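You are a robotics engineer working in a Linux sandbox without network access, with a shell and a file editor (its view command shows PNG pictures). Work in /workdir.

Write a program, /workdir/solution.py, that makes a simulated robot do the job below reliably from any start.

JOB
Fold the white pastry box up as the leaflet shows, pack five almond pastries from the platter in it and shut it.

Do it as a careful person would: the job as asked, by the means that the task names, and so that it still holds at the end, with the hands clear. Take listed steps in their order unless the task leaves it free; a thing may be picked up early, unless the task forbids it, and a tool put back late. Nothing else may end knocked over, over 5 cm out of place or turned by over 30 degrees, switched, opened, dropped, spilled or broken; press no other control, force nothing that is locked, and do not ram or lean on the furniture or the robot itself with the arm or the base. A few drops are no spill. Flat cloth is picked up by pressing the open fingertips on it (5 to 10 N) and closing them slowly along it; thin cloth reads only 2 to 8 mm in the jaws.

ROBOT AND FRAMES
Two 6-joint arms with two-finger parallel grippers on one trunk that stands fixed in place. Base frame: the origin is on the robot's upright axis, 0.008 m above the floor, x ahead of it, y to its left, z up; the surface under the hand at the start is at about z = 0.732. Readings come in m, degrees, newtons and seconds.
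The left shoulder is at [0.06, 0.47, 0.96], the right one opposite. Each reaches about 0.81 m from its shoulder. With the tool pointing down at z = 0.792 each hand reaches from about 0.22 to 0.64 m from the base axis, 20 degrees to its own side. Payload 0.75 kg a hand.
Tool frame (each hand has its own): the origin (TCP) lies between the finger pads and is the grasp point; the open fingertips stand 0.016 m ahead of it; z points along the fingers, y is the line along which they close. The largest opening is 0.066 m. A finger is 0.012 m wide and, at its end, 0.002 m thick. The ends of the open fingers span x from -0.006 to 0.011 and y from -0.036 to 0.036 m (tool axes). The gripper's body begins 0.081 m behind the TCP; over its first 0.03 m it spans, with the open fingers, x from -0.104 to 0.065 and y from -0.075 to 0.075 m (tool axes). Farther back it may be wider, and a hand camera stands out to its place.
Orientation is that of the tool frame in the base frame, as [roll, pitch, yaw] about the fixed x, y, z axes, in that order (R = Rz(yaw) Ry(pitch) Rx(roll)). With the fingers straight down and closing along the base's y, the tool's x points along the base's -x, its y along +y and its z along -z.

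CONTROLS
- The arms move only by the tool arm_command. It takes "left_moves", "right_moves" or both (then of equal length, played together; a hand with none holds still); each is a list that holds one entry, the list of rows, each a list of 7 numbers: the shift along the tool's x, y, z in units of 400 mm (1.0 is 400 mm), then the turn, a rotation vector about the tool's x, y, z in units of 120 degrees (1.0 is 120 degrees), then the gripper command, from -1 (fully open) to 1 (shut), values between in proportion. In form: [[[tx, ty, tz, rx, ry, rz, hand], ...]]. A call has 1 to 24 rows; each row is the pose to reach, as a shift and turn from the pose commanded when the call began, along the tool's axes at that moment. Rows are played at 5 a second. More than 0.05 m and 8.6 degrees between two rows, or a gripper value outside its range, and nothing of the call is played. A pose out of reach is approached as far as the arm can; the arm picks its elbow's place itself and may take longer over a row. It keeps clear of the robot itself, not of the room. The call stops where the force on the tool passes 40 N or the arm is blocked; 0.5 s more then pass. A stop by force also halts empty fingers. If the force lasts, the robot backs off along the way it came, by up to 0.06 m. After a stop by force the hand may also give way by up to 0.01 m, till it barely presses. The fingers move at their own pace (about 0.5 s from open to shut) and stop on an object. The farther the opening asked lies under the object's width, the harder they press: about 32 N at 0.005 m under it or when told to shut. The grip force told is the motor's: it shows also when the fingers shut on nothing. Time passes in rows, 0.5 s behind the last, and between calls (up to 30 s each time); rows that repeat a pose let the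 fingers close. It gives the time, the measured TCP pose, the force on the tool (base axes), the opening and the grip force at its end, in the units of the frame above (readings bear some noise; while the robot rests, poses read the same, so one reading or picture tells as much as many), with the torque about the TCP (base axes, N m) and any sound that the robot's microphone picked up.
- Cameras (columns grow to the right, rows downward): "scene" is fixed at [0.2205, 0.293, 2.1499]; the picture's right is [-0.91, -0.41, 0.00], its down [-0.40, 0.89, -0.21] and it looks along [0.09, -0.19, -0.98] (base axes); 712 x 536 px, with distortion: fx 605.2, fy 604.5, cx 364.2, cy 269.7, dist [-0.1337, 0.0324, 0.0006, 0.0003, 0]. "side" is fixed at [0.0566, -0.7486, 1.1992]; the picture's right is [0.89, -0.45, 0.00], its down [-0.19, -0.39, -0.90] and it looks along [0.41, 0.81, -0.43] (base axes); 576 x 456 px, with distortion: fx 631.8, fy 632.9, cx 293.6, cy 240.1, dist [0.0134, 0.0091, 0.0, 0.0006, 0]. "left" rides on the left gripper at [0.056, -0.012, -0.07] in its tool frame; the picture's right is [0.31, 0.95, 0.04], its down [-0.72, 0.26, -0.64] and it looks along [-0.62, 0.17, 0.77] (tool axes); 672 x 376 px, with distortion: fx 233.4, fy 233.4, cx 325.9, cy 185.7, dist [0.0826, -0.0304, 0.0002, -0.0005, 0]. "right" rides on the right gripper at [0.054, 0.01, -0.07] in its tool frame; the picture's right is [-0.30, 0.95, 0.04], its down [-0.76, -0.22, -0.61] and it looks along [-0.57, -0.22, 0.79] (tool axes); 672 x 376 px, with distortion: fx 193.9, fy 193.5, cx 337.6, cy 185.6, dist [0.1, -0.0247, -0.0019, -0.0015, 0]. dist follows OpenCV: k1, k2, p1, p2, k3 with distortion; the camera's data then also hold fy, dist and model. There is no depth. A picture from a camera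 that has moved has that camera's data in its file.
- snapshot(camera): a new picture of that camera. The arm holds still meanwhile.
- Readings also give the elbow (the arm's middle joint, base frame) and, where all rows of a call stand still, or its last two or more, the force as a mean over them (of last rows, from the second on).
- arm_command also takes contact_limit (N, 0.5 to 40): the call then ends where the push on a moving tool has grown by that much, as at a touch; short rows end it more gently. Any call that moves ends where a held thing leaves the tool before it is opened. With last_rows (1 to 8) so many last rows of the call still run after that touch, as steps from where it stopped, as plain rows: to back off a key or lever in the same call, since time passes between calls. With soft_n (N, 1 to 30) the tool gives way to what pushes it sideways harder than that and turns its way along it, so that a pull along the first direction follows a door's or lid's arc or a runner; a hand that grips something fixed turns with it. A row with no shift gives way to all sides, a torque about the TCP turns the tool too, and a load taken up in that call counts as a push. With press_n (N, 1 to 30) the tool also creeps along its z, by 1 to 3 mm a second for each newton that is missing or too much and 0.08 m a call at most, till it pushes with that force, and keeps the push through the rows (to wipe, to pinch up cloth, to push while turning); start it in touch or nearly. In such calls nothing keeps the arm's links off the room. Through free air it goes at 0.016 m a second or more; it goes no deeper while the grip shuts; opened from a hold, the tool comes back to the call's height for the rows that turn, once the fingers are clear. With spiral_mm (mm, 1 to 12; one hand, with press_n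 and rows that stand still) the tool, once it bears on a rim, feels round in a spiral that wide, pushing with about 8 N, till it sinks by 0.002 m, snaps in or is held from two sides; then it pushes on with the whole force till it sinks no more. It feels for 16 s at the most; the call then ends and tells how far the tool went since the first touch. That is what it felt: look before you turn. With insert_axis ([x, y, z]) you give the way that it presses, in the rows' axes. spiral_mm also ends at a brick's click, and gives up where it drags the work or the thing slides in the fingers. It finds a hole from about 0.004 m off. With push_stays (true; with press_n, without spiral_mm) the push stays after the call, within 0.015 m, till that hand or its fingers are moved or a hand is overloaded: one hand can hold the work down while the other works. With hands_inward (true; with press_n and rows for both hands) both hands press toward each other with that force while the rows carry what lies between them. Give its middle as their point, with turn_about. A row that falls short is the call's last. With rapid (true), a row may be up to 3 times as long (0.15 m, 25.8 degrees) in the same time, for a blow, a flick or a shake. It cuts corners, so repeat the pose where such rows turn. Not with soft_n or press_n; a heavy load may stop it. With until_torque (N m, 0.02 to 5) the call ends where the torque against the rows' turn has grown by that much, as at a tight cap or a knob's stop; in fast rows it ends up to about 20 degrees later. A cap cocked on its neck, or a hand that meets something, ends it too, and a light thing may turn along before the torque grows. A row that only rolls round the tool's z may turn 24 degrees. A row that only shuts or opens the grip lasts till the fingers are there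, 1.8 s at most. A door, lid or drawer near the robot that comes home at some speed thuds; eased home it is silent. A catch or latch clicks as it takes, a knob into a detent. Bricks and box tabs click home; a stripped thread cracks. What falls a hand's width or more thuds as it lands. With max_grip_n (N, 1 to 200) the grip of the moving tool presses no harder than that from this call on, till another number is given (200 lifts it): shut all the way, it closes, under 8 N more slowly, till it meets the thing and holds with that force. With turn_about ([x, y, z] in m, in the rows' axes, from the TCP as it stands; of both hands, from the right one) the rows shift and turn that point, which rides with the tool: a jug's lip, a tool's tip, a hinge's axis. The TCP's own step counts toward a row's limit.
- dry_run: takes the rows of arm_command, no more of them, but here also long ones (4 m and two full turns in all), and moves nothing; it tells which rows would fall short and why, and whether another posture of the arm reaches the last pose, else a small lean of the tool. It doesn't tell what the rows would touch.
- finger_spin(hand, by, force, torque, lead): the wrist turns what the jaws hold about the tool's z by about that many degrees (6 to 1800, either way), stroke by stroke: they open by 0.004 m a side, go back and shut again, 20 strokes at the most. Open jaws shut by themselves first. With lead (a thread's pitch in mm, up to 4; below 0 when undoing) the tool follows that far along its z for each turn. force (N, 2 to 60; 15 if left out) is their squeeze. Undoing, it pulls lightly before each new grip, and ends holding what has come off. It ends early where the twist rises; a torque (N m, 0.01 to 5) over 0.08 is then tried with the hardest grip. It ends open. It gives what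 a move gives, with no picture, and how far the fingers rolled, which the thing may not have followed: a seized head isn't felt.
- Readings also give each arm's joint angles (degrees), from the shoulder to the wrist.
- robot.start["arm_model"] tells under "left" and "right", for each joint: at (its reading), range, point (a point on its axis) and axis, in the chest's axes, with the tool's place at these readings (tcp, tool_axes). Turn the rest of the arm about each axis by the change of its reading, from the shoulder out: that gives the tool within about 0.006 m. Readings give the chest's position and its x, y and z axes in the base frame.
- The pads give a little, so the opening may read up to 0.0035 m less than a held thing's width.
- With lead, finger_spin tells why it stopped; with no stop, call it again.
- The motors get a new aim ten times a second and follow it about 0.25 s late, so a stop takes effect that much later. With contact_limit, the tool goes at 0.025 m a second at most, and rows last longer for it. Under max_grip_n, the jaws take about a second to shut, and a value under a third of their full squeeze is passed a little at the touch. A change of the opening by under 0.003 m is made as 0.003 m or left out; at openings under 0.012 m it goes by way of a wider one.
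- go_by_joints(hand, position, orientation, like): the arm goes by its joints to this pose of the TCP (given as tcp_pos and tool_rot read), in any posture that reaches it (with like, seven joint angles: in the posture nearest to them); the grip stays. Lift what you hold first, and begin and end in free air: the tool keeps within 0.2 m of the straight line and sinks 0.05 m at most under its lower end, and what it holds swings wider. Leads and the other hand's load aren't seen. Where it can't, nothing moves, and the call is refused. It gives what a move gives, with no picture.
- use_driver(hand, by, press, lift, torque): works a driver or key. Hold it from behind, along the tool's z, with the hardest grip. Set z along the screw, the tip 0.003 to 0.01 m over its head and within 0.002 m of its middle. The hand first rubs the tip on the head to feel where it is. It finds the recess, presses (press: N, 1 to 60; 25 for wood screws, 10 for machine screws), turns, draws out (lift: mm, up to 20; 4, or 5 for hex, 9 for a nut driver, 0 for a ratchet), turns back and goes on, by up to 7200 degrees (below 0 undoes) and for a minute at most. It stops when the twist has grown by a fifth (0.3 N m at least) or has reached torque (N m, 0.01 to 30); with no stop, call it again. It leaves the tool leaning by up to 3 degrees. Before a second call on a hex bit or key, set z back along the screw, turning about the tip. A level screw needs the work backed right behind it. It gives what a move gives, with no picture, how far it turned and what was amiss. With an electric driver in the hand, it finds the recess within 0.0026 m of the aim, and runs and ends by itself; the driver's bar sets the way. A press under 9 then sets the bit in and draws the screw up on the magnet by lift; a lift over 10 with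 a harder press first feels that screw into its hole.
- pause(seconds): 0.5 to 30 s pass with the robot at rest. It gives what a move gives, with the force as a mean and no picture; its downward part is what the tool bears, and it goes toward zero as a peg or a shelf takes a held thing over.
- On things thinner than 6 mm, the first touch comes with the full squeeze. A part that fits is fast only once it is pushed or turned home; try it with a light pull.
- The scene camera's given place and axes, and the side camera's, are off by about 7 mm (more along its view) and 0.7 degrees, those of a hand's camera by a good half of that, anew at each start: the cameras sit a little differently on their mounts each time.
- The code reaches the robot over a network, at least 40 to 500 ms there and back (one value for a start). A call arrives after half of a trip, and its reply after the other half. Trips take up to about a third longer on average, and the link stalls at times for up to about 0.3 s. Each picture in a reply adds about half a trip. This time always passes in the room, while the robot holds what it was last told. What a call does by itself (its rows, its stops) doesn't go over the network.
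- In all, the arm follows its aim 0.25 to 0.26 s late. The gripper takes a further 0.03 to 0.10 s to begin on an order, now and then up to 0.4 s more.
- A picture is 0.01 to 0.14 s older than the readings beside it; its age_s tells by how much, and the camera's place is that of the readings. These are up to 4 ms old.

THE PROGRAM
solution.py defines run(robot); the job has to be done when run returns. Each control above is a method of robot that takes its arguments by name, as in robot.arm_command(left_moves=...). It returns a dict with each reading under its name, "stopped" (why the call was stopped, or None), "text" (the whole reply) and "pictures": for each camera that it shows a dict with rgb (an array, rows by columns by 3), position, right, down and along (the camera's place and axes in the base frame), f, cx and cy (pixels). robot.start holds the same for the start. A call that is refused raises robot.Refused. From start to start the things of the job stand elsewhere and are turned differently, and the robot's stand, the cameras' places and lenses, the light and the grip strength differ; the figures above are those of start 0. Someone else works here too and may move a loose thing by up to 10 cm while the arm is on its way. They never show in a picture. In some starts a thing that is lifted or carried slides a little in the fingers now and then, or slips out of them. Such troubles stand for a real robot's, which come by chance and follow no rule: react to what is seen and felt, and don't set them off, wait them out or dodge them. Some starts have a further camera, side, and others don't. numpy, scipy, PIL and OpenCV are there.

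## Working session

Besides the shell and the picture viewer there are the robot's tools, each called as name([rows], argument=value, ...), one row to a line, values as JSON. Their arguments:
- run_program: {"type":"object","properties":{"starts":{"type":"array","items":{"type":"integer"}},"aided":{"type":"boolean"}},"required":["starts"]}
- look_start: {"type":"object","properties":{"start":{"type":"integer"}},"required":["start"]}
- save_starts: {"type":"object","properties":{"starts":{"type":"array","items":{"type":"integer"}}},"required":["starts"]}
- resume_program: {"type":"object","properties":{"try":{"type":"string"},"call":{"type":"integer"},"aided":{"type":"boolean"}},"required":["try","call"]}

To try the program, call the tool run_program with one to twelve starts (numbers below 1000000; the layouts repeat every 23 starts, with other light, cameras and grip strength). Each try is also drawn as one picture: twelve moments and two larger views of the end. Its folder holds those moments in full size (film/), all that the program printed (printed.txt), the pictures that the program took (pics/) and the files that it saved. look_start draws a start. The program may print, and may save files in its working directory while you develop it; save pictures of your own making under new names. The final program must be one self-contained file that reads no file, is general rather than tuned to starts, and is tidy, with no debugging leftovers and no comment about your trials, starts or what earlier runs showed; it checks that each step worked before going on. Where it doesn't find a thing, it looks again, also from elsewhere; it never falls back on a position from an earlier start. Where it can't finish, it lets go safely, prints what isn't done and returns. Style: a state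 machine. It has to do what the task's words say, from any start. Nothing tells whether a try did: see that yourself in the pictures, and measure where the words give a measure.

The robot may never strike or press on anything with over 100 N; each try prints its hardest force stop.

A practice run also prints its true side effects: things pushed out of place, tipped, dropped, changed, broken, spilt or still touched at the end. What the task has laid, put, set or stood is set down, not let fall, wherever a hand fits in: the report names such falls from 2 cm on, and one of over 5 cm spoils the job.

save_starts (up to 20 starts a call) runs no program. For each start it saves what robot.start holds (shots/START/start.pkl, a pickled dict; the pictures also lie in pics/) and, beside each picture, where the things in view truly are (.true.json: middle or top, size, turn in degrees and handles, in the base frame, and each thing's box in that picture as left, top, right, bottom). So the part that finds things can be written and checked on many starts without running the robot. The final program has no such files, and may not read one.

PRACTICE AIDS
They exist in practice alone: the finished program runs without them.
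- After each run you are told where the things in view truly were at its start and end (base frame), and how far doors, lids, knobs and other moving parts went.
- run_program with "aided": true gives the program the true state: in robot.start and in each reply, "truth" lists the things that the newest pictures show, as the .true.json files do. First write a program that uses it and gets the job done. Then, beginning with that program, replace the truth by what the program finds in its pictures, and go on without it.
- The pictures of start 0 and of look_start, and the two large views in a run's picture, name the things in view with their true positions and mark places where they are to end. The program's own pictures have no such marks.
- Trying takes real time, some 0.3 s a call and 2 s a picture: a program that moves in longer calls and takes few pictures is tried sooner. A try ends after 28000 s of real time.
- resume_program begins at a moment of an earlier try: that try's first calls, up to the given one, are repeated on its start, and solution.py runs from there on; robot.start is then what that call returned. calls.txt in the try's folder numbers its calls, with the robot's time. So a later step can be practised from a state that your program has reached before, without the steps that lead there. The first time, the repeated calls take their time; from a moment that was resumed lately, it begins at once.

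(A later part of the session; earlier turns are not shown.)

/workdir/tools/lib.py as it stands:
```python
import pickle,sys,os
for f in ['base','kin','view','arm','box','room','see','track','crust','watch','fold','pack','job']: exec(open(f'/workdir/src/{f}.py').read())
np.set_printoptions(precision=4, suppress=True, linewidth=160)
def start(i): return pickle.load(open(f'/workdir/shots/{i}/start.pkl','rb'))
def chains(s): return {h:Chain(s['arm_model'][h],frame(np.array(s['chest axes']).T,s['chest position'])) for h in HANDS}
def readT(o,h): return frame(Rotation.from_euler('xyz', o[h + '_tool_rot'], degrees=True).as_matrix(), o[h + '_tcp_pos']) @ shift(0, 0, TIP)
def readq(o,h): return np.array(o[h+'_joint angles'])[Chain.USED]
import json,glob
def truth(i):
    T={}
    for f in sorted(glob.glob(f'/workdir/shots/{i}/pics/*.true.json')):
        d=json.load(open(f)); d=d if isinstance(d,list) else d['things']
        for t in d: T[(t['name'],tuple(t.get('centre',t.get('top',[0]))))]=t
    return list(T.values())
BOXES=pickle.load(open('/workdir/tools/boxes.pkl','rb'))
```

```bash
cd /workdir; cat src/pack.py src/crust.py src/watch.py
```

```text
class Packer(Folder):
    """Moves the pastries into the box."""

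    def __init__(self, robot):
        super().__init__(robot)
        self.pastries = []

    def slots(self):
        """Places in the box, in the order of packing: one along the back wall and four side by side before it."""
        return [Pastry(self.box.pose @ frame(turn(UP, yaw), (u, v, HALF + Pastry.HEIGHT / 2)))
                for u, v, yaw in [(0, 0.058, 0)] + [(u, -0.02, 90) for u in np.linspace(0.066, -0.066, PASTRIES - 1)]]

    def plan_packing(self):
        """Tasks that stand for setting the pastries down."""
        first, far, *_, near = self.slots()
        return [Task(self.right, [F], 0.045, 30) for F in (first.hold(18), far.hold(0), near.hold(0))]

    def overhead_views(self):
        """One after another: the scene camera's view, and steep views of the box and of the platter from the right hand."""
        arm = self.right
        self.park(*self.arms)
        view = self.look("scene")
        self.locate_platter(view)
        yield view
        for pose in (self.box.pose, self.platter[0]):
            for slope, heading in itertools.product((85, 70, 55), range(90, -270, -30)):
                q = self.sighting(arm, pose[:3, 3], heading, slope, 0.25, 0)
                if q is not None and self.ease(arm, [q], OPEN, self.box.blocks(), True, self.aside(arm)) == 1:
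                    self.travel(arm, q)
                    self.take(self.robot.pause(seconds=0.5))
                    yield self.look(arm.name)
                    break

    def find_pastries(self):
        found, middle = [], (self.box.pose[:3, 3] + self.platter[0][:3, 3]) / 2
        for view in self.overhead_views():
            expected = [pastry for pastry in self.pastries if not any(pastry.lies_at(other) for other in found)]
            found = Crust(view, self.box, self.platter).search(found, expected, middle)
            if len(found) == PASTRIES:
                break
        self.pastries = found

    def packed(self, pastry):
        """Whether the pastry lies in the box, clear of where the wings go."""
        u, v, _ = np.abs(apply(inv(self.box.pose), pastry.skin())).max(0)
        return u < 0.101 and v < 0.092

    def elbow_room(self, pastry):
        """How far each finger may stand off the pastry, to come down between it and what lies beside it."""
        steps, room = np.arange(0.001, 0.017, 0.001), []
        for side in (-1, 1):
            points = apply(pastry.pose, np.outer(side * (Pastry.WIDTH / 2 + steps), (0, 1, 0)))
            free = np.abs(beyond(*apply(inv(self.platter[0]), points).T[:2], self.platter[1]) + 0.002) > 0.003
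            for other in set(self.pastries) - {pastry}:
                free &= beyond(*apply(inv(other.pose), points).T[:2], Pastry.HALF) > 0
            room.append(max(0.002, np.cumprod(free).sum() / 2000))
        return room

    def plan_transfer(self, arm, n, k):
        """The best task that takes pastry n to slot k, and how easy it is."""
        pastry, slot, steepest = self.pastries[n], self.slots()[k], 26 if k < 3 else 10
        room, level, best = self.elbow_room(pastry), self.box.pose[2, 3] + 0.068, (-99.0, -99.0, None)
        tilts = itertools.product((0, 10, -10, 18, -18, 26, -26, 33, -33, 40, -40), (0, 10, -10, 18, -18, 26, -26))
        for cost, first, last in sorted((abs(a) / 60 + abs(a - b) / 90, a, b) for a, b in tilts if abs(b) <= steepest and abs(a - b) < 27):
            for half_turn in (0, 180) if best[0] < 0.9 - cost else ():
                pick = pastry.hold(first)
                place = Pastry(slot.pose @ frame(turn(UP, half_turn))).rolled(last - first).hold(first)
                over = [shift((level - F[2, 3]) * UP) @ F for F in (pick, place)]
                beside = shift((room[1] - room[0]) / 2 * pastry.pose[:3, 1]) @ pick
                task = Task(arm, [beside, pick, *over, place], min(OPEN, (Pastry.WIDTH + sum(room)) / cos(first)), 40, 0.05)
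                worth, ease, _ = self.choose(task, least=0)
                best = max(best, (worth - cost, ease, task), key=lambda option: option[0])
        return best[1:]

    def next_transfer(self):
        """The arm, the pastry and the slot that come next.

        A slot beyond the right hand's reach is filled by the left, with a pastry that was laid in a later slot.
        """
        places = [next((k for k, slot in enumerate(self.slots()) if pastry.lies_at(slot)), PASTRIES) for pastry in self.pastries]

        def urgency(n):
            middle = self.pastries[n].pose[:3, 3]
            return np.abs(apply(inv(self.box.pose), middle)).max() < 0.11, np.linalg.norm(middle - self.right.chain.shoulder)

        for n in sorted(range(len(places)), key=urgency, reverse=True):
            for k, arm in itertools.product(sorted(set(range(places[n])) - set(places)), self.arms[::-1]):
                if self.plan_transfer(arm, n, k)[0] > 0.2:
                    return arm, n, k
        raise Trouble("no further pastry is in sight and in reach")

    def pack_one(self):
        """Bring a hand over the next pastry, look at it from there, and move it."""
        arm, n, k = self.next_transfer()
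        self.play(self.approach(self.plan_transfer(arm, n, k)[1], alone=False))
        self.pastries, seen = Crust(self.look(arm.name), self.box, self.platter).refit(self.pastries)
        task = self.plan_transfer(arm, n, k)[1]
        if not seen[n] or task is None:
            raise Trouble("the pastry is not where it was")
        self.note(f'slot {k} {arm.name} gap {task.gap:.3f} tilt {np.degrees(np.arcsin([task.frames[2][2, 1], task.frames[-1][2, 1]])).round()}')
        self.move_pastry(task)
        self.pastries[n] = self.slots()[k]

    def move_pastry(self, task):
        """Take a pastry with a light grip, carry it low over the front wall and set it down."""
        arm, (_, beside, pick, high, over, place) = task.arm, task.frames
        self.play(self.approach(task, alone=False).to(shift(0.008 * UP) @ beside, step=0.012).to(beside, rows=3).to()); self.note('at', arm)
        short = arm.tips[2, 3] - beside[2, 3]
        if short > 0.003:
            pick, high, over, place = (shift((short + 0.002) * UP) @ F for F in (pick, high, over, place))
        self.play(Path(arm).to(gap=0).to(pick, rows=2).to(rows=5), max_grip_n=4); self.note('grip', arm)
        self.check_grip(arm, "pastry", 0.018, 0.044)
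        self.play(Path(arm).to(high, step=0.015).to(over, step=0.03).to()); self.note('carried', arm)
        self.check_grip(arm, "pastry", 0.018, 0.044)
        self.play(Path(arm).to(shift(0.008 * UP) @ place, step=0.012).to(place, rows=3).to()); self.note('down', arm)
        self.play(Path(arm).to(gap=arm.gap + 0.007).to(rows=3), max_grip_n=200)
        self.play(Path(arm).to(shift(0.02 * UP) @ place, step=0.007).to(over, step=0.02))


class Crust:
    """What one picture shows of the pastries."""

    def __init__(self, view, box, platter):
        self.view, self.platter = view, platter
        self.faces, self.level = box.drawing(view.pose[:3, 3]), box.pose[2, 3] + 0.002 + Pastry.HEIGHT / 2
        chart = Map(view, platter[0], -platter[1], platter[1], 0.004)
        self.tint = np.clip(np.percentile(np.r_[0, chart.tan[chart.bright > 0.22]], 30), -0.3, 0.4)

    def evidence(self, chart, others):
        """1 on a pastry, -1 on what lies under one, and about 0 where one could be hidden."""
        labels, wood = chart.draw(self.faces), self.view.palette.wood
        on_platter = beyond(*np.moveaxis(chart.onto(self.platter[0]), -1, 0), self.platter[1]) < 0
        covered = ndimage.binary_erosion((labels > 0) | on_platter, iterations=int(0.007 / chart.cell), border_value=1)
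        unlike = np.linalg.norm(chart.rgb - wood * np.minimum(1.08, chart.rgb @ wood / (wood @ wood))[..., None], axis=-1)
        found = ramp(chart.tan - self.tint * on_platter, 0.3, 0.9) * np.maximum(covered, ramp(unlike / np.linalg.norm(wood), 0.06, 0.14))
        found = np.maximum(found, ndimage.grey_closing(found, int(0.022 / chart.cell)) * ramp(chart.bright, 0.65, 0.85))
        evidence = found - (1 - found) * (labels < 2) * ramp(chart.bright, 0.15, 0.3)
        return np.where(self.cover(chart, *others), np.float32(-0.1), evidence)

    def cover(self, chart, *pastries):
        image = np.zeros(chart.tan.shape, np.float32)
        for pastry in pastries:
            cv2.fillConvexPoly(image, cv2.convexHull(np.round(16 * chart.cells(pastry.skin())).astype(np.int32)), 1, shift=4)
        return image

    def fit(self, pastry, others, reach):
        """The pastry moved by up to `reach` to where it is seen, and how fully it is seen there."""
        pose = frame(tool_axes(UP, pastry.pose[:3, 1]), (*pastry.pose[:2, 3], self.level))
        chart = Map(self.view, pose, (-0.085, -0.055), (0.085, 0.055), 0.001)
        evidence, options = self.evidence(chart, others), []
        for yaw in range(-9, 10):
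            turned = pose @ frame(turn(UP, yaw))
            stencil = cv2.blur(self.cover(chart, Pastry(turned)), (13, 5))
            score, move = chart.match(evidence, stencil, reach)
            options.append((Pastry(move @ turned), (score - abs(yaw)) / stencil.sum()))
        return max(options, key=lambda option: option[1])

    def refit(self, pastries, others=()):
        """These pastries, each where it is seen if it is, and whether it is."""
        pastries, seen = list(pastries), [False] * len(pastries)
        for reach, k in itertools.product((0.01, 0.005), range(len(pastries))):
            pastry, share = self.fit(pastries[k], [*others, *pastries[:k], *pastries[k + 1:]], reach)
            seen[k] = share > 0.45
            pastries[k] = pastry if seen[k] else pastries[k]
        return pastries, seen

    def search(self, known, expected, middle):
        """The known pastries, the expected ones that are seen, and further ones that are seen round `middle`."""
        pastries = known + list(itertools.compress(*self.refit(expected, known)))
        chart = Map(self.view, shift(*middle[:2], self.level), (-0.27, -0.33), (0.27, 0.33), 0.0025)
        while len(pastries) < PASTRIES:
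            score, pose = chart.find(self.evidence(chart, pastries), contrast(Pastry.HALF, 0.008, 1, 0.007, 0.5), 0.07, range(0, 180, 5))
            pastry, share = self.fit(Pastry(pose), pastries, 0.004)
            if score < 0.75 or share < 0.6:
                break
            pastries.append(pastry)
        return pastries[:PASTRIES]


class Watcher(Mover):
    """Finds the things, calibrates the arms and the cameras on the flat blank, and keeps track of the box."""

    ARM_SPREAD = vec(1.5, 0.6, 0.6, 3, 3, 3, 0.4, 0.4, 0.4, 4, 4, 8)

    def __init__(self, robot):
        super().__init__(robot)
        self.scene_mount, self.palettes, self.platter, self.leaflet = np.eye(4), {}, None, []
        self.origin, self.windows, self.seen = None, {}, None
        self.lenses = {camera: View(robot.start["pictures"][camera]) for camera in ("scene", *HANDS)}

    def look(self, camera):
        view = View(self.robot.snapshot(camera=camera)["pictures"][camera])
        if camera in HANDS:
            arm = self.arms[HANDS.index(camera)]
            view.posture = arm.chain.inverse(view.pose @ inv(arm.told_mount), arm.q)
            view.pose = arm.chain.forward(view.posture + arm.offset) @ arm.mount
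        else:
            view.pose = view.pose @ self.scene_mount
        view.palette, view.backdrop = self.palettes.get(camera), self.backdrop
        if view.palette is None:
            chart = around(view, self.box, 0.08, 0.005) if self.box else Map(
                view, shift(0, 0, self.table), (0.25, -0.35), (0.62, 0.55), 0.005)
            view.palette = Palette(chart.rgb)
        return view

    def sighting(self, arm, target, heading, slope, distance, roll, lift=0.3):
        """Joint angles that show the target in the part of the hand's picture that the fingers leave free."""
        sight = tool_axes(arm.mount[:3, 2] - lift * arm.mount[:3, 1], vec(0, 1, 0))
        R = turn(UP, heading) @ turn((0, 1, 0), slope - 90) @ DOWN @ turn(UP, roll)
        return arm.angles(frame(R, target - distance * R[:, 2]) @ inv(frame(sight, arm.mount[:3, 3])))

    def find_blank(self):
        """Look over the table for the flat blank and what stands round it; gives the view."""
        self.park(*self.arms)
        view = self.look("scene")
        rough = search_box(view, Box(shift(0.42, 0.15, self.table)), 0.25, range(-48, 49, 4))
        x, _, fitting, plain = align(lambda x: Box(rough.pose @ motion([0, 0, *x])), [view], vec(3, 10, 10, 10), (6, 3, 2))
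        if fitting < max(150, 0.7 * plain):
            raise Trouble("the flat box is not to be seen")
        self.box, self.palettes["scene"] = Box(rough.pose @ motion([0, 0, *x])), view.palette
        self.survey(view)
        return view

    def survey(self, view):
        self.origin, self.table = self.box.pose, self.box.pose[2, 3] - HALF
        self.leaflet = find_leaflet(view, self.box)
        self.locate_platter(view)
        self.backdrop = Backdrop(view, self.box, self.things)

    def locate_platter(self, view):
        platter = find_platter(view, self.table)
        if platter is None:
            raise Trouble("the platter is not to be seen")
        self.platter = pose, half = platter
        self.things[:] = self.leaflet + [block(pose, (*-half, -0.006), (*half, 0.024))]

    def sight_blank(self, view, box, radii):
        """The blank's pose in the camera's frame and the weights of that measurement, or None."""
        guess = inv(view.pose) @ box.pose
        x, information, fitting, plain = align(lambda x: Box(view.pose @ motion(x) @ guess), [view],
                                               vec(4, 4, 4, 20, 20, 20), radii)
        if fitting < max(50, 0.75 * plain):
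            return None
        covariance = np.linalg.inv(information + 1e-4 * np.eye(6)) + np.diag(vec(0.05, 0.05, 0.05, 0.3, 0.3, 0.3) ** 2)
        return motion(x) @ guess, np.linalg.cholesky(np.linalg.inv(covariance)).T

    def survey_postures(self, arm, count):
        """Postures, as unlike each other as can be, from which the hand's camera sees the blank."""
        random, options = np.random.default_rng(0), []
        for _ in range(3000):
            target = apply(self.box.pose, random.uniform((-0.08, -0.14, 0), (0.08, 0.12, 0)))
            q = self.sighting(arm, target, *random.uniform((-180, 40, 0.22, -50), (180, 80, 0.36, 50)))
            if arm.margin(q) > 12 and len(options) < 120:
                T, balls = arm.chain.forward(q), arm.balls(q, OPEN)
                if T[2, 2] < -0.6 and T[2, 3] > self.table + 0.09 and clearance(balls, self.BODY + self.things) > 0.045:
                    options.append((T[2, 3], q))
        if len(options) < count:
            raise Trouble(f"the {arm.name} hand can't get a view of the box")
        postures, scale = np.array([q for _, q in sorted(options, key=lambda option: -option[0])]), vec(2, 2, 1.5, 1.5, 1.5, 0.6)
        chosen = [postures[0]]
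        while len(chosen) < count:
            chosen.append(postures[np.linalg.norm((postures[:, None] - chosen) * scale, axis=2).min(1).argmax()])
        for k in range(1, count):
            chosen[k:] = sorted(chosen[k:], key=lambda q: np.abs(q - chosen[k - 1]).max())
        return chosen

    def adjust(self, sights, x):
        """Fit the joints' offsets, the cameras' mounts and the blank's pose to all sights; gives the misfit of each."""
        def misfit(x):
            blank, parts = self.origin @ motion([0, 0, *x[24:]]), dict(zip(self.arms, x[:24].reshape(2, 2, 6)))
            out = []
            for arm, view, seen, weights in sights:
                camera = arm.chain.forward(view.posture + parts[arm][0]) @ arm.told_mount @ motion(parts[arm][1])
                out.append(weights @ amounts(inv(camera) @ blank @ inv(seen)))
            return np.concatenate(out)

        for _ in range(2):
            x[:] = refit(misfit, x, np.r_[self.ARM_SPREAD, self.ARM_SPREAD, 2, 25, 25, 25], 30, 2)[0]
        for arm, (offset, mount) in zip(self.arms, x[:24].reshape(2, 2, 6)):
            arm.offset, arm.mount = offset, arm.told_mount @ motion(mount)
        self.box = Box(self.origin @ motion([0, 0, *x[24:]]))
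        return np.abs(misfit(x)).reshape(-1, 6).max(1)

    def calibrate(self):
        """Look at the blank from many postures, to learn where the fingers and the cameras truly are."""
        scene, sights = self.find_blank(), []
        before, x = self.box, np.zeros(28)
        for arm in self.arms:
            for q in self.survey_postures(arm, 12):
                self.travel(arm, q)
                self.take(self.robot.pause(seconds=0.5))
                view = self.look(arm.name)
                rough = sum(sight[0] is arm for sight in sights) < 4
                seen = None if rough else self.sight_blank(view, self.box, (8, 5, 3, 2))
                seen = seen or self.sight_blank(view, search_box(view, self.box, 0.07, range(-9, 10, 3)), (20, 12, 8, 5, 3, 2))
                if seen:
                    sights.append((arm, view, *seen))
                    misfits = self.adjust(sights, x)
                self.note('sight %s' % (seen and misfits.round(1)[-3:]))
            self.park(arm)
        for arm in self.arms:
            good = [sight[1] for k, sight in enumerate(sights) if sight[0] is arm and misfits[k] < 5]
            if len(good) < 7:
                raise Trouble(f"the {arm.name} hand's views of the box don't agree")
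            self.palettes[arm.name] = Palette(np.vstack([around(view, self.box, 0.08, 0.01).rgb for view in good]))
            lit = self.palettes[arm.name].bright(np.max([view.rgb for view in good], 0)) > 0.5
            self.windows[arm.name] = cv2.blur(np.pad(lit[3:-3, 3:-3], 3).astype(np.float32), (15, 15))
        self.scene_mount = self.scene_mount @ self.scene_error(scene, before)
        calibrated = self.box.pose
        view = self.find_blank()
        if np.abs(amounts(inv(calibrated) @ self.box.pose)[2:5]).max() > 1.5:
            raise Trouble("the box was moved while it was being looked at")
        self.box, self.seen = Box(calibrated), Box(calibrated)
        self.survey(view)

    def scene_error(self, view, box):
        """The least change of the scene camera's pose that puts the blank, seen as `box`, where the arms found it."""
        seen = self.sight_blank(view, box, (3, 2, 2))
        if seen is None:
            raise Trouble("the flat box is not to be seen")

        def misfit(x):
            error = amounts(inv(view.pose @ motion(x)) @ self.box.pose @ inv(seen[0]))
            return np.r_[5 * seen[1] @ error, x / (0.7, 0.7, 0.7, 7, 7, 14)]

        return motion(optimize.least_squares(misfit, np.zeros(6)).x)

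    def lookout(self, arm):
        """Bring the hand to where its camera sees the box from the side and leaves the scene camera's view free."""
        points, lens, eye = self.box.rim()[::5], self.lenses[arm.name], self.lenses["scene"].pose[:3, 3]
        middle, beside = points.mean(0), self.aside(arm)
        facing = yaw_of(self.box.pose) + (-15 if arm is self.left else 75)

        def worth(q):
            if arm.margin(q) < 10 or q[2] > 142 or arm.is_barred([q]):
                return -9.0
            lens.pose, balls = arm.chain.forward(q + arm.offset) @ arm.mount, arm.balls(q, arm.gap)
            shown = sample(self.windows[arm.name], lens.pixels(points)) * ~hidden(points, lens.pose[:3, 3], beside)
            best = middle - 0.3 * vec(cos(45) * cos(facing), cos(45) * sin(facing), -sin(45))
            return (1.5 * shown.mean() - hidden(points, eye, balls + (0, 0, 0, 0.01)).mean()
                    - 1.5 * np.linalg.norm(lens.pose[:3, 3] - best) - np.abs(q - arm.q).max() / 3000)

        options = [self.sighting(arm, middle, facing + swing, *rest) for swing, *rest in itertools.product(
            range(-45, 46, 15), (38, 48, 58), (0.3, 0.37), (-160, -50, -20, 0, 20, 50, 160), (0.15, 0.45))]
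        for q in sorted(options, key=worth, reverse=True):
            if self.ease(arm, [q], arm.gap, self.box.blocks(), True, beside) == 1:
                if worth(q) > worth(arm.q) + 0.08:
                    self.travel(arm, q)
                return

    def see(self, *arms):
        """Look at the box from above and with these hands, and bring its model up to date."""
        for arm in arms:
            self.lookout(arm)
        self.play(*(Path(arm).to(arm.tips, OPEN, rows=2).to(rows=2) for arm in arms), max_grip_n=200)
        self.track([self.look(camera) for camera in ["scene"] + [arm.name for arm in arms]])

    def watch(self):
        self.see(*self.arms)
        return True

    def search(self):
        """Look for the box farther afield, at first with the arms out of the way."""
        self.let_go(*self.arms)
        self.park(*self.arms)
        self.box = search_box(self.look("scene"), self.resting(), 0.3, range(-60, 61, 4))
        return self.watch()

    def resting(self):
        """The box set down on the table."""
        pose = frame(tool_axes(UP, self.box.pose[:3, 1]), (*self.box.pose[:2, 3], self.table + HALF))
        return Box(pose, self.box.angles)

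    def track(self, views):
        """Fit the box to the views: as it is expected, as it was last seen, or with its front sprung open."""
        held = self.box.tipped and self.right.gap < 0.015
        boxes = [self.box if held else self.resting()]
        for angles in [self.seen.angles] + ([SPRUNG, LOCKED] if self.seen.angles["rim"] > 20 else []):
            if all(max(abs(box.angles[name] - angles[name]) for name in angles) > 20 for box in boxes):
                boxes.append(boxes[0].bent(angles))
        if not held:
            boxes = [search_box(views[0], box, 0.14, range(-30, 31, 3)) for box in boxes]
        evidence = [Evidence(view, boxes) for view in views]
        box = Tracker(evidence, boxes[0]).solve(boxes)
        self.misfit = evidence[0].misfit(box)
        if evidence[0].misfit(box) > 0.08:
            raise Trouble("the box doesn't look as it should")
        self.box, self.seen = box, box.bent({})

    def approach(self, task, alone=True):
        """Bring the hand to its task, and make sure that the box has stayed where it was."""
        path = super().approach(task, alone)
        if not (task.partner or self.engaged(self.other(task.arm))):
            self.confirm()
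        return path

    def confirm(self):
        view = self.look("scene")
        found = search_box(view, self.box, 0.12, range(-18, 19, 3))
        evidence = Evidence(view, [self.box, found])
        if evidence.score(found.frames()) > evidence.score(self.box.frames()) + 1200:
            raise Trouble("the box has been moved")
```

```bash
cd /workdir; cat src/track.py; cat exp/common.py; cat tools/data.py
```

```text
class Model:
    """The blank's corners and marks along its cut edges, each with the number of its panel."""

    def __init__(self):
        panels = list(PANELS.values())
        self.low, self.high = (np.array([f(panel.outline, 0)[:2] for panel in panels])[:, None] for f in (np.min, np.max))
        self.corners = np.vstack([panel.outline for panel in panels])
        self.corner_panels = np.repeat(range(len(panels)), [len(panel.outline) for panel in panels])
        self.splits = np.flatnonzero(np.diff(self.corner_panels)) + 1
        numbers = np.repeat(range(len(panels)), [len(panel.marks) for panel in panels])
        flat = np.vstack([apply(panel.flat, panel.marks + 0.0005 * np.cross(panel.ways, UP)) for panel in panels])
        cut = ~self.crossings(Box(np.eye(4)).frames(), vec(0, 0, 1), flat)[0].any(0)
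        self.mark_panels, self.marks = numbers[cut], np.vstack([panel.marks for panel in panels])[cut]
        self.ways = np.vstack([panel.ways for panel in panels])[cut]

    def crossings(self, frames, eye, points):
        """For each panel and point: whether the line of sight crosses the panel, and at what part of the way."""
        start, rays = (eye - frames[:, None, :3, 3]) @ frames[:, :3, :3], (points - eye) @ frames[:, :3, :3]
        part = -start[..., 2:] / (rays[..., 2:] + 1e-12)
        at = start[..., :2] + part * rays[..., :2]
        within = (at > self.low) & (at < self.high)
        return within[..., 0] & within[..., 1], part[..., 0]


MODEL_MARKS = Model()


class Evidence:
    """What one picture shows of the box: card against the wooden table, and brown cut edges against card."""

    CELL = 0.0014

    def __init__(self, view, boxes):
        self.eye, box, rim = view.pose[:3, 3], boxes[0], np.vstack([box.rim() for box in boxes])
        toward = unit(self.eye - rim.mean(0))
        pose = frame(tool_axes(toward, box.pose[:3, 1] + 0.1 * box.pose[:3, 0]), rim.mean(0))
        P, eye = apply(inv(pose), rim), apply(inv(pose), self.eye)
        reach = np.clip(P[:, :2] * eye[2] / np.maximum(eye[2] - P[:, 2:], 0.02), -0.33, 0.33)
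        chart = self.chart = Map(view, pose, reach.min(0) - 0.07, reach.max(0) + 0.07, self.CELL)
        self.region = chart.card * chart.plain - chart.wood
        self.region[chart.draw([(1, apply(box.pose @ shift(0, 0, z), 0.88 * PANELS["floor"].outline)) for z in (0, 0.012)]) > 0] = 0
        self.pixel = np.linalg.norm(eye) / view.focal[0] / self.CELL
        self.image = np.dstack([chart.white, chart.card])

    def cover(self, frames):
        """The mask of the panels in these frames."""
        model, R, p = MODEL_MARKS, frames[:, :3, :3], frames[:, :3, 3]
        faces = p + HALF * R[:, :, 2] * np.sign(((self.eye - p) * R[:, :, 2]).sum(1))[:, None]
        corners = np.einsum("nij,nj->ni", R[model.corner_panels], model.corners) + faces[model.corner_panels]
        mask = np.zeros(self.region.shape, np.uint8)
        for face in np.split(np.round(16 * self.chart.cells(corners)).astype(np.int32), model.splits):
            cv2.fillPoly(mask, [face], 1, shift=4)
        return mask

    def misfit(self, box):
        """The wood seen within the box's outline and the card seen outside it, as a share of the card within."""
        mask = self.cover(box.frames()) > 0
        return ((self.region[mask] < -0.5).sum() + (self.region[~mask] > 0.5).sum() + 300) / ((self.region[mask] > 0.5).sum() + 1)

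    def score(self, frames):
        """How well the panels in these frames explain the picture, in square millimetres."""
        model, chart, mask = MODEL_MARKS, self.chart, self.cover(frames)
        R, p = frames[:, :3, :3], frames[:, :3, 3]
        area = cv2.mean(self.region, mask)[0] * cv2.countNonZero(mask) * (1000 * self.CELL) ** 2
        R = R[model.mark_panels]
        marks, ways = np.einsum("nij,nj->ni", R, model.marks) + p[model.mark_panels], np.einsum("nij,nj->ni", R, model.ways)
        rays = self.eye - marks
        facing = (np.cross(ways, R[:, :, 2]) * rays).sum(1) / np.linalg.norm(rays, axis=1)
        marks, ways, facing = marks[facing > 0.2], ways[facing > 0.2], facing[facing > 0.2]
        crossed, part = model.crossings(frames, self.eye, marks)
        cells = chart.cells(marks)
        across = (chart.cells(marks + 0.004 * ways) - cells)[:, ::-1] * (1, -1)
        length = np.linalg.norm(across, axis=1)
        across *= (0.9 + 1.6 * self.pixel) / (length[:, None] + 1e-9)
        before, on, behind = sample(self.image, np.stack([cells - across, cells, cells + across]))
        sides = np.minimum(before, behind)
        dip = ramp(1 - on[:, 0] / np.maximum(sides[:, 0], 0.1), 0.02, 0.22)
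        weight = sides[:, 1] * ramp(facing, 0.2, 0.6) * ~(crossed & (part < 0.999) & (part > 0)).any(0) * np.minimum(length, 3)
        return area + 8 * weight @ (dip - 0.3)


class Tracker:
    """Seeks the box that best explains the evidence. A state x holds the change of its pose, then its angles."""

    NAMES = list(PANELS)[1:]
    LEAST = [-55 if name.endswith(" ear") else -2 for name in NAMES]

    def __init__(self, evidence, box):
        self.evidence, self.pose, self.expected = evidence, box.pose, self.state(box.angles)
        axes = np.eye(len(self.expected))
        self.moves = list(axes[:6] if box.tipped else axes[2:5]) + [axes[2] + axes[3]]
        self.bends = list(axes[6:]) + [self.state(way) for way in (
            dict(front=1, rim=-0.7, inner=-0.7), dict(front=-0.25, rim=2, inner=-1.8), dict(back=1, lid=-1.25))]

    def state(self, angles):
        return np.r_[np.zeros(6), [angles.get(name, 0) for name in self.NAMES]]

    def box(self, x):
        move = shift(FOOT) @ motion(x[:6] * (0.3, 0.3, 0.3, 1, 1, 1)) @ inv(shift(FOOT))
        box = Box(self.pose @ move, dict(zip(self.NAMES, x[6:])))
        return box.bent(LOCKED) if box.locked else box

    def score(self, x):
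        """The evidence, less the doubt in what is unexpected. The front wall stands upright only when it is locked."""
        box = (x[6:] >= self.LEAST).all() and x[6:].max() < 125 and self.box(x)
        if not box or box.angles["front"] > 72 and not box.locked:
            return -np.inf
        doubt = 60 * np.log1p(((x - self.expected)[6:] / 6) ** 2).sum() + 3 * (x[[1, 5]] ** 2).sum()
        frames = box.frames()
        return sum(view.score(frames) for view in self.evidence) - doubt

    def scan(self, best, ways, steps):
        for way in ways:
            options = best[1] + np.outer(steps, way)
            best = max([best, *zip(map(self.score, options), options)], key=lambda option: option[0])
        return best

    def climb(self, best, steps):
        for step in steps:
            start = best[1]
            best = self.scan(best, self.moves + self.bends, (-step, step))
            best = self.scan(best, [best[1] - start], (0.5, 1, 2, 4))
        return best

    def solve(self, starts):
        """The best box, sought from each of these."""
        options = []
        for box in starts:
            x = self.state(box.angles)
            x[:6] = amounts(inv(self.pose @ shift(FOOT)) @ box.pose @ shift(FOOT)) / (0.3, 0.3, 0.3, 1, 1, 1)
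            best = self.scan((self.score(x), x), self.moves, np.arange(-9, 10, 1.5))
            options.append(self.climb(self.scan(best, self.bends, np.arange(-24, 25, 3)), (3, 2, 1.5)))
        best = max(options, key=lambda option: option[0])
        for _ in range(3):
            before = self.climb(best, (2, 1))
            best = self.scan(before, self.bends, np.arange(-140, 141, 3.5))
            if best[0] < before[0] + 100:
                break
        return self.box(self.climb(best, (1.5, 1, 0.7, 0.4))[1])

print = lambda *a, **k: __builtins__['print'](*a, **(k or dict(file=_out, flush=True))) if isinstance(__builtins__, dict) else __builtins__.print(*a, **(k or dict(file=_out, flush=True)))
def logged(f):
    def g(x, *a, **k):
        P(f'{x.s.n:3d} t{x.s.o.get("time_s",0):.0f} >>', f.__name__, *[v if isinstance(v, str) else f'{I(v[:2,3]*1000)}/{rotvec(v[:3,:3])[2]:.0f}' for v in (a[:1] if f.__name__ != 'drag' else [a[2], a[1] or '']) if isinstance(v, (str, np.ndarray))]); x.last = f.__name__ + ' ' + (a[0] if a and isinstance(a[0], str) else '')
        return f(x, *a, **k)
    return g
def freeze(o): return ('obj', type(o).__name__, {k: freeze(v) for k, v in o.__dict__.items() if k != 'view' and (k == 'top' or getattr(v, 'size', 0) < 5000)}) if hasattr(o, '__dict__') else o
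def thaw(f):
    if not (isinstance(f, tuple) and len(f) == 3 and isinstance(f[0], str)): return f
    o = object.__new__(globals()[f[1]]); o.__dict__.update({k: thaw(v) for k, v in f[2].items()}); return o
class X(Job):
    def __init__(x, robot):
        x.s = Spy(robot); x.log = []; x.last = ''; x.views = []; x.bias = np.eye(4); x.misfit = 0; x.mock = 'Mock' in str(robot)
        if 'arm_model' not in robot.start or not all(c in robot.start.get('pictures', {}) for c in ('scene', *HANDS)):
            x.s.start = dict(robot.start); x.s.start['arm_model'] = MODEL
            x.s.start['pictures'] = {h: x.s.snapshot(camera=h)['pictures'][h] for h in ('scene', *HANDS)}
        if x.mock: Crust.__init__ = lambda *a: None; Crust.refit = lambda s, ps: (ps, [True] * 5)
        super().__init__(x.s); x.L = x.left; x.R = x.right
        if robot.start['time_s'] > 1: x.restore()
    def restore(x):
        import base64, zlib
        p = x.lenses['scene'].pose[:3, 3]; L = min(pickle.loads(zlib.decompress(base64.b64decode(STATES))), key=lambda L: 1e4 * np.abs(L['eye'] - p).max() + abs(L['time'] - x.s.r.start['time_s'])); e = L['entry']
        for k in ('origin', 'table', 'things', 'leaflet', 'platter', 'scene_mount', 'bias'): setattr(x, k, L[k])
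        x.windows = {h: cv2.resize(w.astype(np.float32), (672, 376)) for h, w in L['windows'].items()}
        for a, c in zip(x.arms, L['arms']): a.offset, a.mount, a.told_mount = c; a.assume(a.q)
        for k, c in L['palettes'].items(): x.palettes[k] = Palette.__new__(Palette); x.palettes[k].wood, x.palettes[k].card = c
        x.backdrop = thaw(L['backdrop']); x.backdrop.things = x.things; x.box = Box(*e['fit']); x.seen = x.box.bent({}); x.state = State[e['state']] if e['state'] != 'SURVEY' else State.SIDES
        x.heard, x.presses, x.pastries = e['heard'], e['presses'], [Pastry(p) for p in e['pastries']]; x.strokes.update(e.get('strokes', {})); x.frozen = L['backdrop']; x.attempt(x.watch)
    def look(x, camera):
        if x.mock and x.things: return None
        v = super().look(camera); v.camera = camera; v.call = x.s.n; v.truth = x.s.all; x.views = (x.views + [v])[-4:]; return v
    def calibrate(x):
        if x.mock:
            x.park(*x.arms); x.find_blank(); x.J = about(x.box.pose[:3, 3], UP, x.s.r.J[2]) @ shift(*x.s.r.J[:2], 0); D = x.J @ true_box(x.s).pose @ inv(x.box.pose); x.box = Box(x.J @ true_box(x.s).pose); x.origin = x.box.pose; x.table = x.origin[2, 3] - HALF; x.things = [(u @ inv(D), a, b) for u, a, b in x.things]; x.leaflet = x.things[:-1]; x.platter = (D @ x.platter[0], x.platter[1]); x.backdrop.bears = lambda p, f=x.backdrop.bears: f(apply(inv(D), np.c_[p, [x.table] * len(p)])[:, :2])
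            w = np.zeros((376, 672), np.float32); w[5:150, 5:-5] = 1; w[150:-5, 300:400] = 1; x.windows = dict(left=w, right=w); return
        super().calibrate()
        if AIDED: x.bias = true_box(x.s).pose @ inv(x.box.pose); P('calib error', amounts(inv(true_box(x.s).pose) @ x.box.pose).round(1)[2:])
        x.views = []; x.frozen = freeze(x.backdrop); x.dump('calib', x.box)
    def dump(x, kind, guess, **more):
        x.log.append(dict(call=x.s.n, state=x.state.name, last=x.last, kind=kind, guess=(guess.pose, dict(guess.angles)), fit=(x.box.pose, dict(x.box.angles)), heard=x.heard, strokes=dict(x.strokes), time=x.s.o.get('time_s', 0), presses=x.presses, gap=x.R.gap, platter=x.platter,
                          pastries=[p.pose for p in x.pastries], views=[(v.camera, v.call, v.pose, v.truth) for v in x.views], tips=[a.tips for a in x.arms], **more)); x.views = []
        pickle.dump(dict(log=x.log, frozen=x.frozen, eye=x.lenses['scene'].pose[:3, 3], origin=x.origin, table=x.table, things=x.things, leaflet=x.leaflet, platter=x.platter, scene_mount=x.scene_mount, bias=x.bias, windows={k: (w[::8, ::8] > .5) for k, w in x.windows.items()},
                         palettes={k: (p.wood, p.card) for k, p in x.palettes.items()}, arms=[(a.offset, a.mount, a.told_mount) for a in x.arms]), open('log.pkl', 'wb'))
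    def track(x, views):
        if x.mock: return
        guess, seen, now, more = x.box.bent({}), dict(x.seen.angles), {}, {}
        try: super().track(views)
        finally:
            S = lambda n: ''.join(w[0] for w in n.split()) if ' ' in n else n
            if AIDED:
                for v in views: x.s.upd(dict(truth=v.truth)); now.update(x.s.now)
                x.s.upd(dict(truth=list(now.values()))); box = true_box(x.s, (x.bias @ x.origin)[2, 3]); fresh = [NAMES[k] for k in now if k in NAMES]
                fresh += [n.split()[0] + ' side' for n in fresh if n.endswith('ear') and box.angles[n.split()[0] + ' side'] > 7]
                more = dict(box=(inv(x.bias) @ box.pose, {n: (box if n in fresh else x.box).angles[n] for n in PANELS}), fresh=fresh)
                x.note(f'see m{x.misfit:.3f} d{I(amounts(inv(box.pose) @ x.bias @ x.box.pose)[2:5])}' + ''.join(f' {S(n)}{x.box.angles[n] - box.angles[n]:+.0f}' for n in set(fresh) if abs(x.box.angles[n] - box.angles[n]) > 4.5))
            else: P(f'{x.s.n:3d} see m{x.misfit:.3f} B{I(x.box.pose[:2, 3] * 1000)} {rotvec(x.box.pose[:3, :3])[2]:.0f}', *[f'{S(n)}={a:.0f}' for n, a in x.box.angles.items() if abs(a - seen[n]) > 3])
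            x.views = views; x.dump('track', guess, seen=seen, misfit=x.misfit, **more)
    def confirm(x):
        if x.mock: return
        x.views = []
        try: super().confirm()
        finally: x.dump('confirm', x.box)
    def compare(x, kind):
        T = [t for v in x.views for t in v.truth if t['name'] == 'almond pastry']; out = []
        for p in x.pastries:
            t = min(T, key=lambda t: np.linalg.norm(t['centre'] - p.pose[:3, 3]), default=None); D = t and inv(frame(turn(UP, t['yaw']), t['centre'])) @ x.bias @ p.pose
            out.append(I(mm(apply(inv(x.box.pose), p.pose[:3, 3]))[:2]) + (f"({I(mm(D[:2, 3]))}/{(rotvec(D[:3, :3])[2] + 90) % 180 - 90:.0f}{'T%d' % t['tilt'] * (t['tilt'] > 4)})" if t and np.abs(D[:2, 3]).max() < .025 else ''))
        P(f'{x.s.n:3d} {kind}', len(x.views), *out); x.dump(kind, x.box)
    def find_pastries(x):
        if x.mock: x.park(*x.arms); x.pastries = x.pastries or [Pastry(x.J @ frame(turn(UP, t['yaw']), t['centre'])) for t in x.s.r.pastries]; return
        super().find_pastries(); x.compare('pastries')
    def move_pastry(x, task):
        x.mock or x.compare('hover'); super().move_pastry(task)
    def note(x, tag, *arms):
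        if tag == 'carried' and not x.mock: x.views = []; x.look(arms[0].name); x.dump('carried', x.box)
        if (not x.mock or 'slot' in tag) and not tag.startswith('sight ['): x.s.say(tag, x.box.pose, *arms)
    def play(x, *paths, **k):
        try: super().play(*paths, **k)
        except Trouble as t:
            if 'a pose is out' in str(t):
                for p in paths:
                    qs = [p.arm.angles(s[0] @ p.arm.grasp) for s in p.steps]; P('   reach', [f'{f.name}:{f.lineno}' for f in traceback.extract_stack()[-3:-1]], I(p.arm.q), [q is not None and I(q) for q in qs[::4]][-4:])
            raise
    def go(x, tag, *paths, **k): x.play(*paths, **k); x.note(tag, *[p.arm for p in paths])
for _n in 'lift_ear raise_by_ear turn_up twist_ear drag raise_front crease_front lock_front seat_front take_front fold_aloft press_over lift_lid stand_lid move_pastry shut_lid'.split(): setattr(X, _n, logged(getattr(X, _n)))

def run(robot):
    global AIDED; AIDED = 'truth' in robot.start
    try: x = X(robot); x.mock and setattr(robot, "x", x); main(x)
    except Exception: P(traceback.format_exc()[-900:])
exec(open('/workdir/tools/lib.py').read())
def thaw(f):
    if not (isinstance(f, tuple) and len(f) == 3 and isinstance(f[0], str)): return f
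    o = object.__new__(globals()[f[1]]); o.__dict__.update({k: thaw(v) for k, v in f[2].items()}); return o
def load(run):
    d='/workdir/runs/'+run; L=pickle.load(open(d+'/log.pkl','rb'))
    snaps=[int(l.split()[0]) for l in open(d+'/calls.txt') if 'snapshot' in l]
    files=sorted((f for f in glob.glob(d+'/pics/*.png') if not os.path.basename(f).startswith('000_')),key=lambda f:int(os.path.basename(f).split('_')[0]))
    if len(files)<len(snaps): snaps=[c-snaps[-len(files)] for c in snaps[-len(files):]]
    if 'frozen' in L: L['backdrop']=thaw(L['frozen'])
    L['files']=files; L['snaps']=snaps; L['file']=dict(zip(snaps,files)); return L
def getview(L,v):
    cam,call,pose,tr=v[:4]; f=L['file'][call]; assert cam in f,(cam,f)
    j=json.load(open(f[:-4]+'.json')); j['rgb']=cv2.imread(f)[...,::-1]; w=View(j); w.pose=pose; w.raw=j['rgb']
    w.palette=Palette.__new__(Palette); w.palette.wood,w.palette.card=L['palettes'][cam]; w.camera=cam; w.backdrop=backdrop(L) if pose is not None else None; return w
def backdrop(L):
    if 'backdrop' not in L:
        call=max(c for c in L['snaps'] if c<=L['log'][0]['call']); v=getview(L,('scene',call,None,None)); j=json.load(open(L['file'][call][:-4]+'.json')); j['rgb']=v.raw
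        v.pose=View(j).pose@L['scene_mount']; L['backdrop']=Backdrop(v,Box(L['origin']),L['things'])
    return L['backdrop']
def overlay(ev,boxes,scale=1):
    im=np.clip(ev.chart.rgb,0,255).astype(np.uint8)[...,::-1].copy(); r=ev.region
    im=(0.75*im+0.25*np.dstack([255*(r>0.5),0*r,255*(r<-0.5)])).astype(np.uint8); im=cv2.resize(im,None,fx=scale,fy=scale)
    for b,c in zip(boxes,((0,255,0),(0,0,255),(255,0,0))):
        for n,T in zip(PANELS,b.frames()): cv2.polylines(im,[np.round(16*((ev.chart.cells(apply(T,PANELS[n].outline))+.5)*scale-.5)).astype(np.int32)],True,c,1,cv2.LINE_AA,4)
    return im[::-1]
def grid(rows,f='/tmp/m.png'):
    rs=[]
    for r in rows:
        h=max(i.shape[0] for i in r); rs.append(np.hstack([np.pad(i,((0,h-i.shape[0]),(0,0),(0,0))) for i in r]))
    w=max(r.shape[1] for r in rs); cv2.imwrite(f,np.vstack([np.pad(r,((0,0),(0,w-r.shape[1]),(0,0))) for r in rs]))
def short(n): return ''.join(w[0] for w in n.split()) if ' ' in n else n
def job(run,k=-1):
    L=load(run); i=int(run.split('start')[1])
    class R: start=start(i%23 if i%23<12 else 0); Refused=Exception
    j=Job(R); e=L['log'][k]; j.box=Box(*e['fit']); j.table,j.things,j.leaflet,j.platter=L['table'],L['things'],L['leaflet'],L['platter']
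    j.windows={h:cv2.resize(w.astype(np.float32),(672,376)) for h,w in L['windows'].items()}
    for a,c in zip(j.arms,L['arms']): a.offset,a.mount,a.told_mount=c; a.q=j.PARK.copy()
    return j,L
```

```bash
cd /workdir; for k in 2 0 7; do echo "== $k"; grep -n -A16 'shut_lid' runs/064_start$k/out.txt | cut -c1-230 | head -22; done
```

```text
== 2
190:635 t1610 >> shut_lid
191-635 t1610 >> drag 351,107/6 near side
192-639 towed l-109,-97,33 e-1,3,1 F-2,10,11 g2/23 B350,113,741 6/0 
193-648 see m0.018 d0,0,-1  
194:648 t1638 >> shut_lid
195-657 half l-43,38,88 e2,0,3 F-5,6,6 g40/0 r-45,-99,35 e0,0,-1 F-5,-8,5 g40/0 B350,112,741 7/0 bw=90 l=56
196-661 taken l-44,38,86 e1,0,0 F-4,6,3 g40/0 r-45,-66,109 e0,0,-2 F7,16,0 g46/0  l=66 lf=50
197-662 backed l-45,99,35 e0,1,0 F-5,4,4 g40/0 r-45,-66,109 e0,0,-2 F7,15,0 g46/0  
198-663 tuck 68 80 l-44,99,34 e1,1,0 F-3,4,5 g40/0 r-46,-64,95 e-1,-1,-5 F7,11,-1 g38/2  bw=88 l=73 lf=78
199-664 tuck 70 95 l-44,99,34 e1,1,-1 F-5,10,3 g40/0 r-46,-61,89 e-1,1,-4 F8,8,-2 g36/2  l=76 lf=97
200-665 tuck 73 102 l-45,99,34 e0,1,-1 F-7,10,4 g40/0 r-46,-61,81 e-1,2,-3 F8,5,-2 g34/2  l=79 lf=108
201-666 tuck 76 102 l-44,99,34 e1,1,-1 F-6,10,4 g40/0 r-47,-61,77 e-2,4,1 F1,-4,5 g34/1 B349,111,741 6/0 l=81 lf=112
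202-667 off l-44,98,35 e1,0,0 F-2,0,4 g40/0 r-47,-80,78 e-2,5,4 F-6,-8,5 g51/2 B349,108,741 7/0 bw=86 lf=88
203-668 down 83 l-44,98,35 e1,0,0 F-2,0,5 g40/0 r-46,-79,78 e-1,7,14 F-1,2,20 g50/0 B349,107,741 8/0 
204-669 down 87 l-44,98,35 e1,0,0 F-1,-1,5 g40/0 r-45,-77,76 e0,11,24 F-3,0,25 g50/0 B349,108,741 8/0 iw=87
205-670 down 90 l-44,98,35 e1,0,0 F-2,0,4 g40/0 r-43,-75,76 e2,13,31 F-4,-5,30 g50/0 B350,109,741 7/0 wt=93
206-673 left off B351,109,741 7/0 
207-681 see m0.171 d-2,6,-11 flap-17 B347,97,741 9/0 bw=83 iw=86 l=65 lf=62
208-While shutting the box: the box doesn't look as it should
209-690 see m0.936 d-4,10,138 B383,120,741 -9/0 bw=36 l=35 lf=49
210-While shutting the box: the box doesn't look as it should
== 0
236:783 t1827 >> shut_lid
237-790 half l-44,39,87 e1,1,1 F-6,6,6 g40/0 r-45,-100,35 e0,-1,-1 F-4,-7,6 g40/0 B384,64,733 1/0 bw=90 l=57
238-794 taken l-45,38,85 e0,0,-1 F-6,6,4 g40/0 r-46,-66,110 e-1,0,-1 F0,2,-2 g45/0 B384,65,733 1/0 l=66 rbe=90
239-795 backed l-45,99,34 e0,1,-1 F-6,6,5 g40/0 r-46,-66,110 e-1,0,-1 F0,2,-2 g45/0  
240-796 tuck 68 80 l-45,99,33 e0,1,-1 F-7,7,4 g40/0 r-46,-64,96 e-1,0,-4 F11,12,-2 g40/1  bw=86 l=74 lf=76
241-797 tuck 70 95 l-45,99,33 e0,1,-2 F-7,10,3 g40/0 r-46,-61,90 e-1,1,-3 F9,8,-2 g35/2  l=77 lf=96
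242-798 tuck 73 102 l-45,99,33 e0,1,-2 F-7,10,5 g40/0 r-47,-61,83 e-2,2,-1 F6,0,2 g32/2  l=79 lf=107
243-799 tuck 76 102 l-45,99,33 e0,1,-1 F-6,10,5 g40/0 r-47,-62,78 e-2,3,1 F3,-2,5 g32/1  l=81 lf=110
244-800 off l-45,98,33 e0,0,-2 F-6,3,4 g40/0 r-47,-86,71 e-2,-1,-3 F-9,-10,2 g51/0 B384,63,733 1/0 l=84 lf=91
245-801 down 83 l-45,98,33 e0,0,-2 F-6,2,4 g40/0 r-46,-87,61 e-1,0,-2 F3,4,6 g51/0  l=87
246-802 down 87 l-45,98,33 e0,0,-2 F-7,3,4 g40/0 r-47,-88,50 e-2,-1,-2 F2,4,5 g51/1  l=90 lf=89
247-803 down 90 l-45,98,33 e0,0,-2 F-6,2,4 g40/0 r-47,-89,41 e-2,-1,-4 F1,2,5 g51/1  l=94 lf=86
248-806 left off  
249-815 see m0.082 d0,1,3 flap-37  
250-While shutting the box: the box doesn't look as it should
251-824 see m0.081 d0,1,-2 flap-37  
252-While shutting the box: the box doesn't look as it should
== 7
198:673 t1500 >> shut_lid
199-680 half l-43,38,89 e2,0,3 F-4,8,6 g40/0 r-45,-99,35 e0,0,-1 F-7,-7,4 g40/0 B411,83,741 12/0 bw=90 l=53
200-689 taken l-43,38,87 e2,0,1 F-6,6,3 g40/0 r-45,-67,106 e0,-2,-4 F2,2,-2 g45/0  l=67 rbe=90
201-690 backed l-44,98,35 e1,0,1 F-5,5,5 g40/0 r-45,-68,106 e0,-2,-4 F0,-1,-3 g45/0  
202-691 tuck 68 80 l-44,97,35 e1,-1,1 F-4,6,5 g40/0 r-46,-64,95 e-1,0,-5 F7,8,-2 g39/1 B410,84,741 12/0 bw=86 l=74 lf=75
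203-692 tuck 70 95 l-43,97,35 e2,-1,1 F-5,8,3 g40/0 r-47,-62,90 e-2,0,-3 F9,7,-2 g35/2 B410,83,741 12/0 lf=94
204-693 tuck 73 102 l-43,97,35 e2,-1,1 F-2,9,4 g40/0 r-47,-59,85 e-2,4,0 F4,-4,6 g33/2  l=77 lf=107
205-694 tuck 76 102 l-43,97,35 e2,-1,1 F-3,8,3 g40/0 r-47,-60,76 e-2,4,0 F2,-4,4 g32/1 B410,83,741 11/0 l=81 lf=109
206-695 off l-43,96,36 e2,-2,1 F-1,-1,5 g40/0 r-47,-84,73 e-2,0,-1 F-6,-10,2 g50/1 B410,82,741 12/0 l=83 lf=91
207-696 down 83 l-43,96,36 e2,-2,1 F-1,-1,4 g40/0 r-47,-87,60 e-2,-1,-3 F0,3,6 g50/0  l=87
208-697 down 87 l-43,96,36 e2,-2,1 F-1,-1,5 g40/0 r-47,-89,49 e-2,-1,-4 F1,2,5 g50/1  l=91 lf=88
209-698 down 90 l-43,96,36 e2,-2,1 F-2,0,5 g40/0 r-47,-89,42 e-2,-1,-3 F2,3,4 g50/0  l=93 lf=86
210-701 left off  
211-709 see m0.084 d0,0,3 nbe-5 flap-34  
212-While shutting the box: the box doesn't look as it should
213-718 see m0.065 d0,-2,1 nbe-5 flap-19  
```

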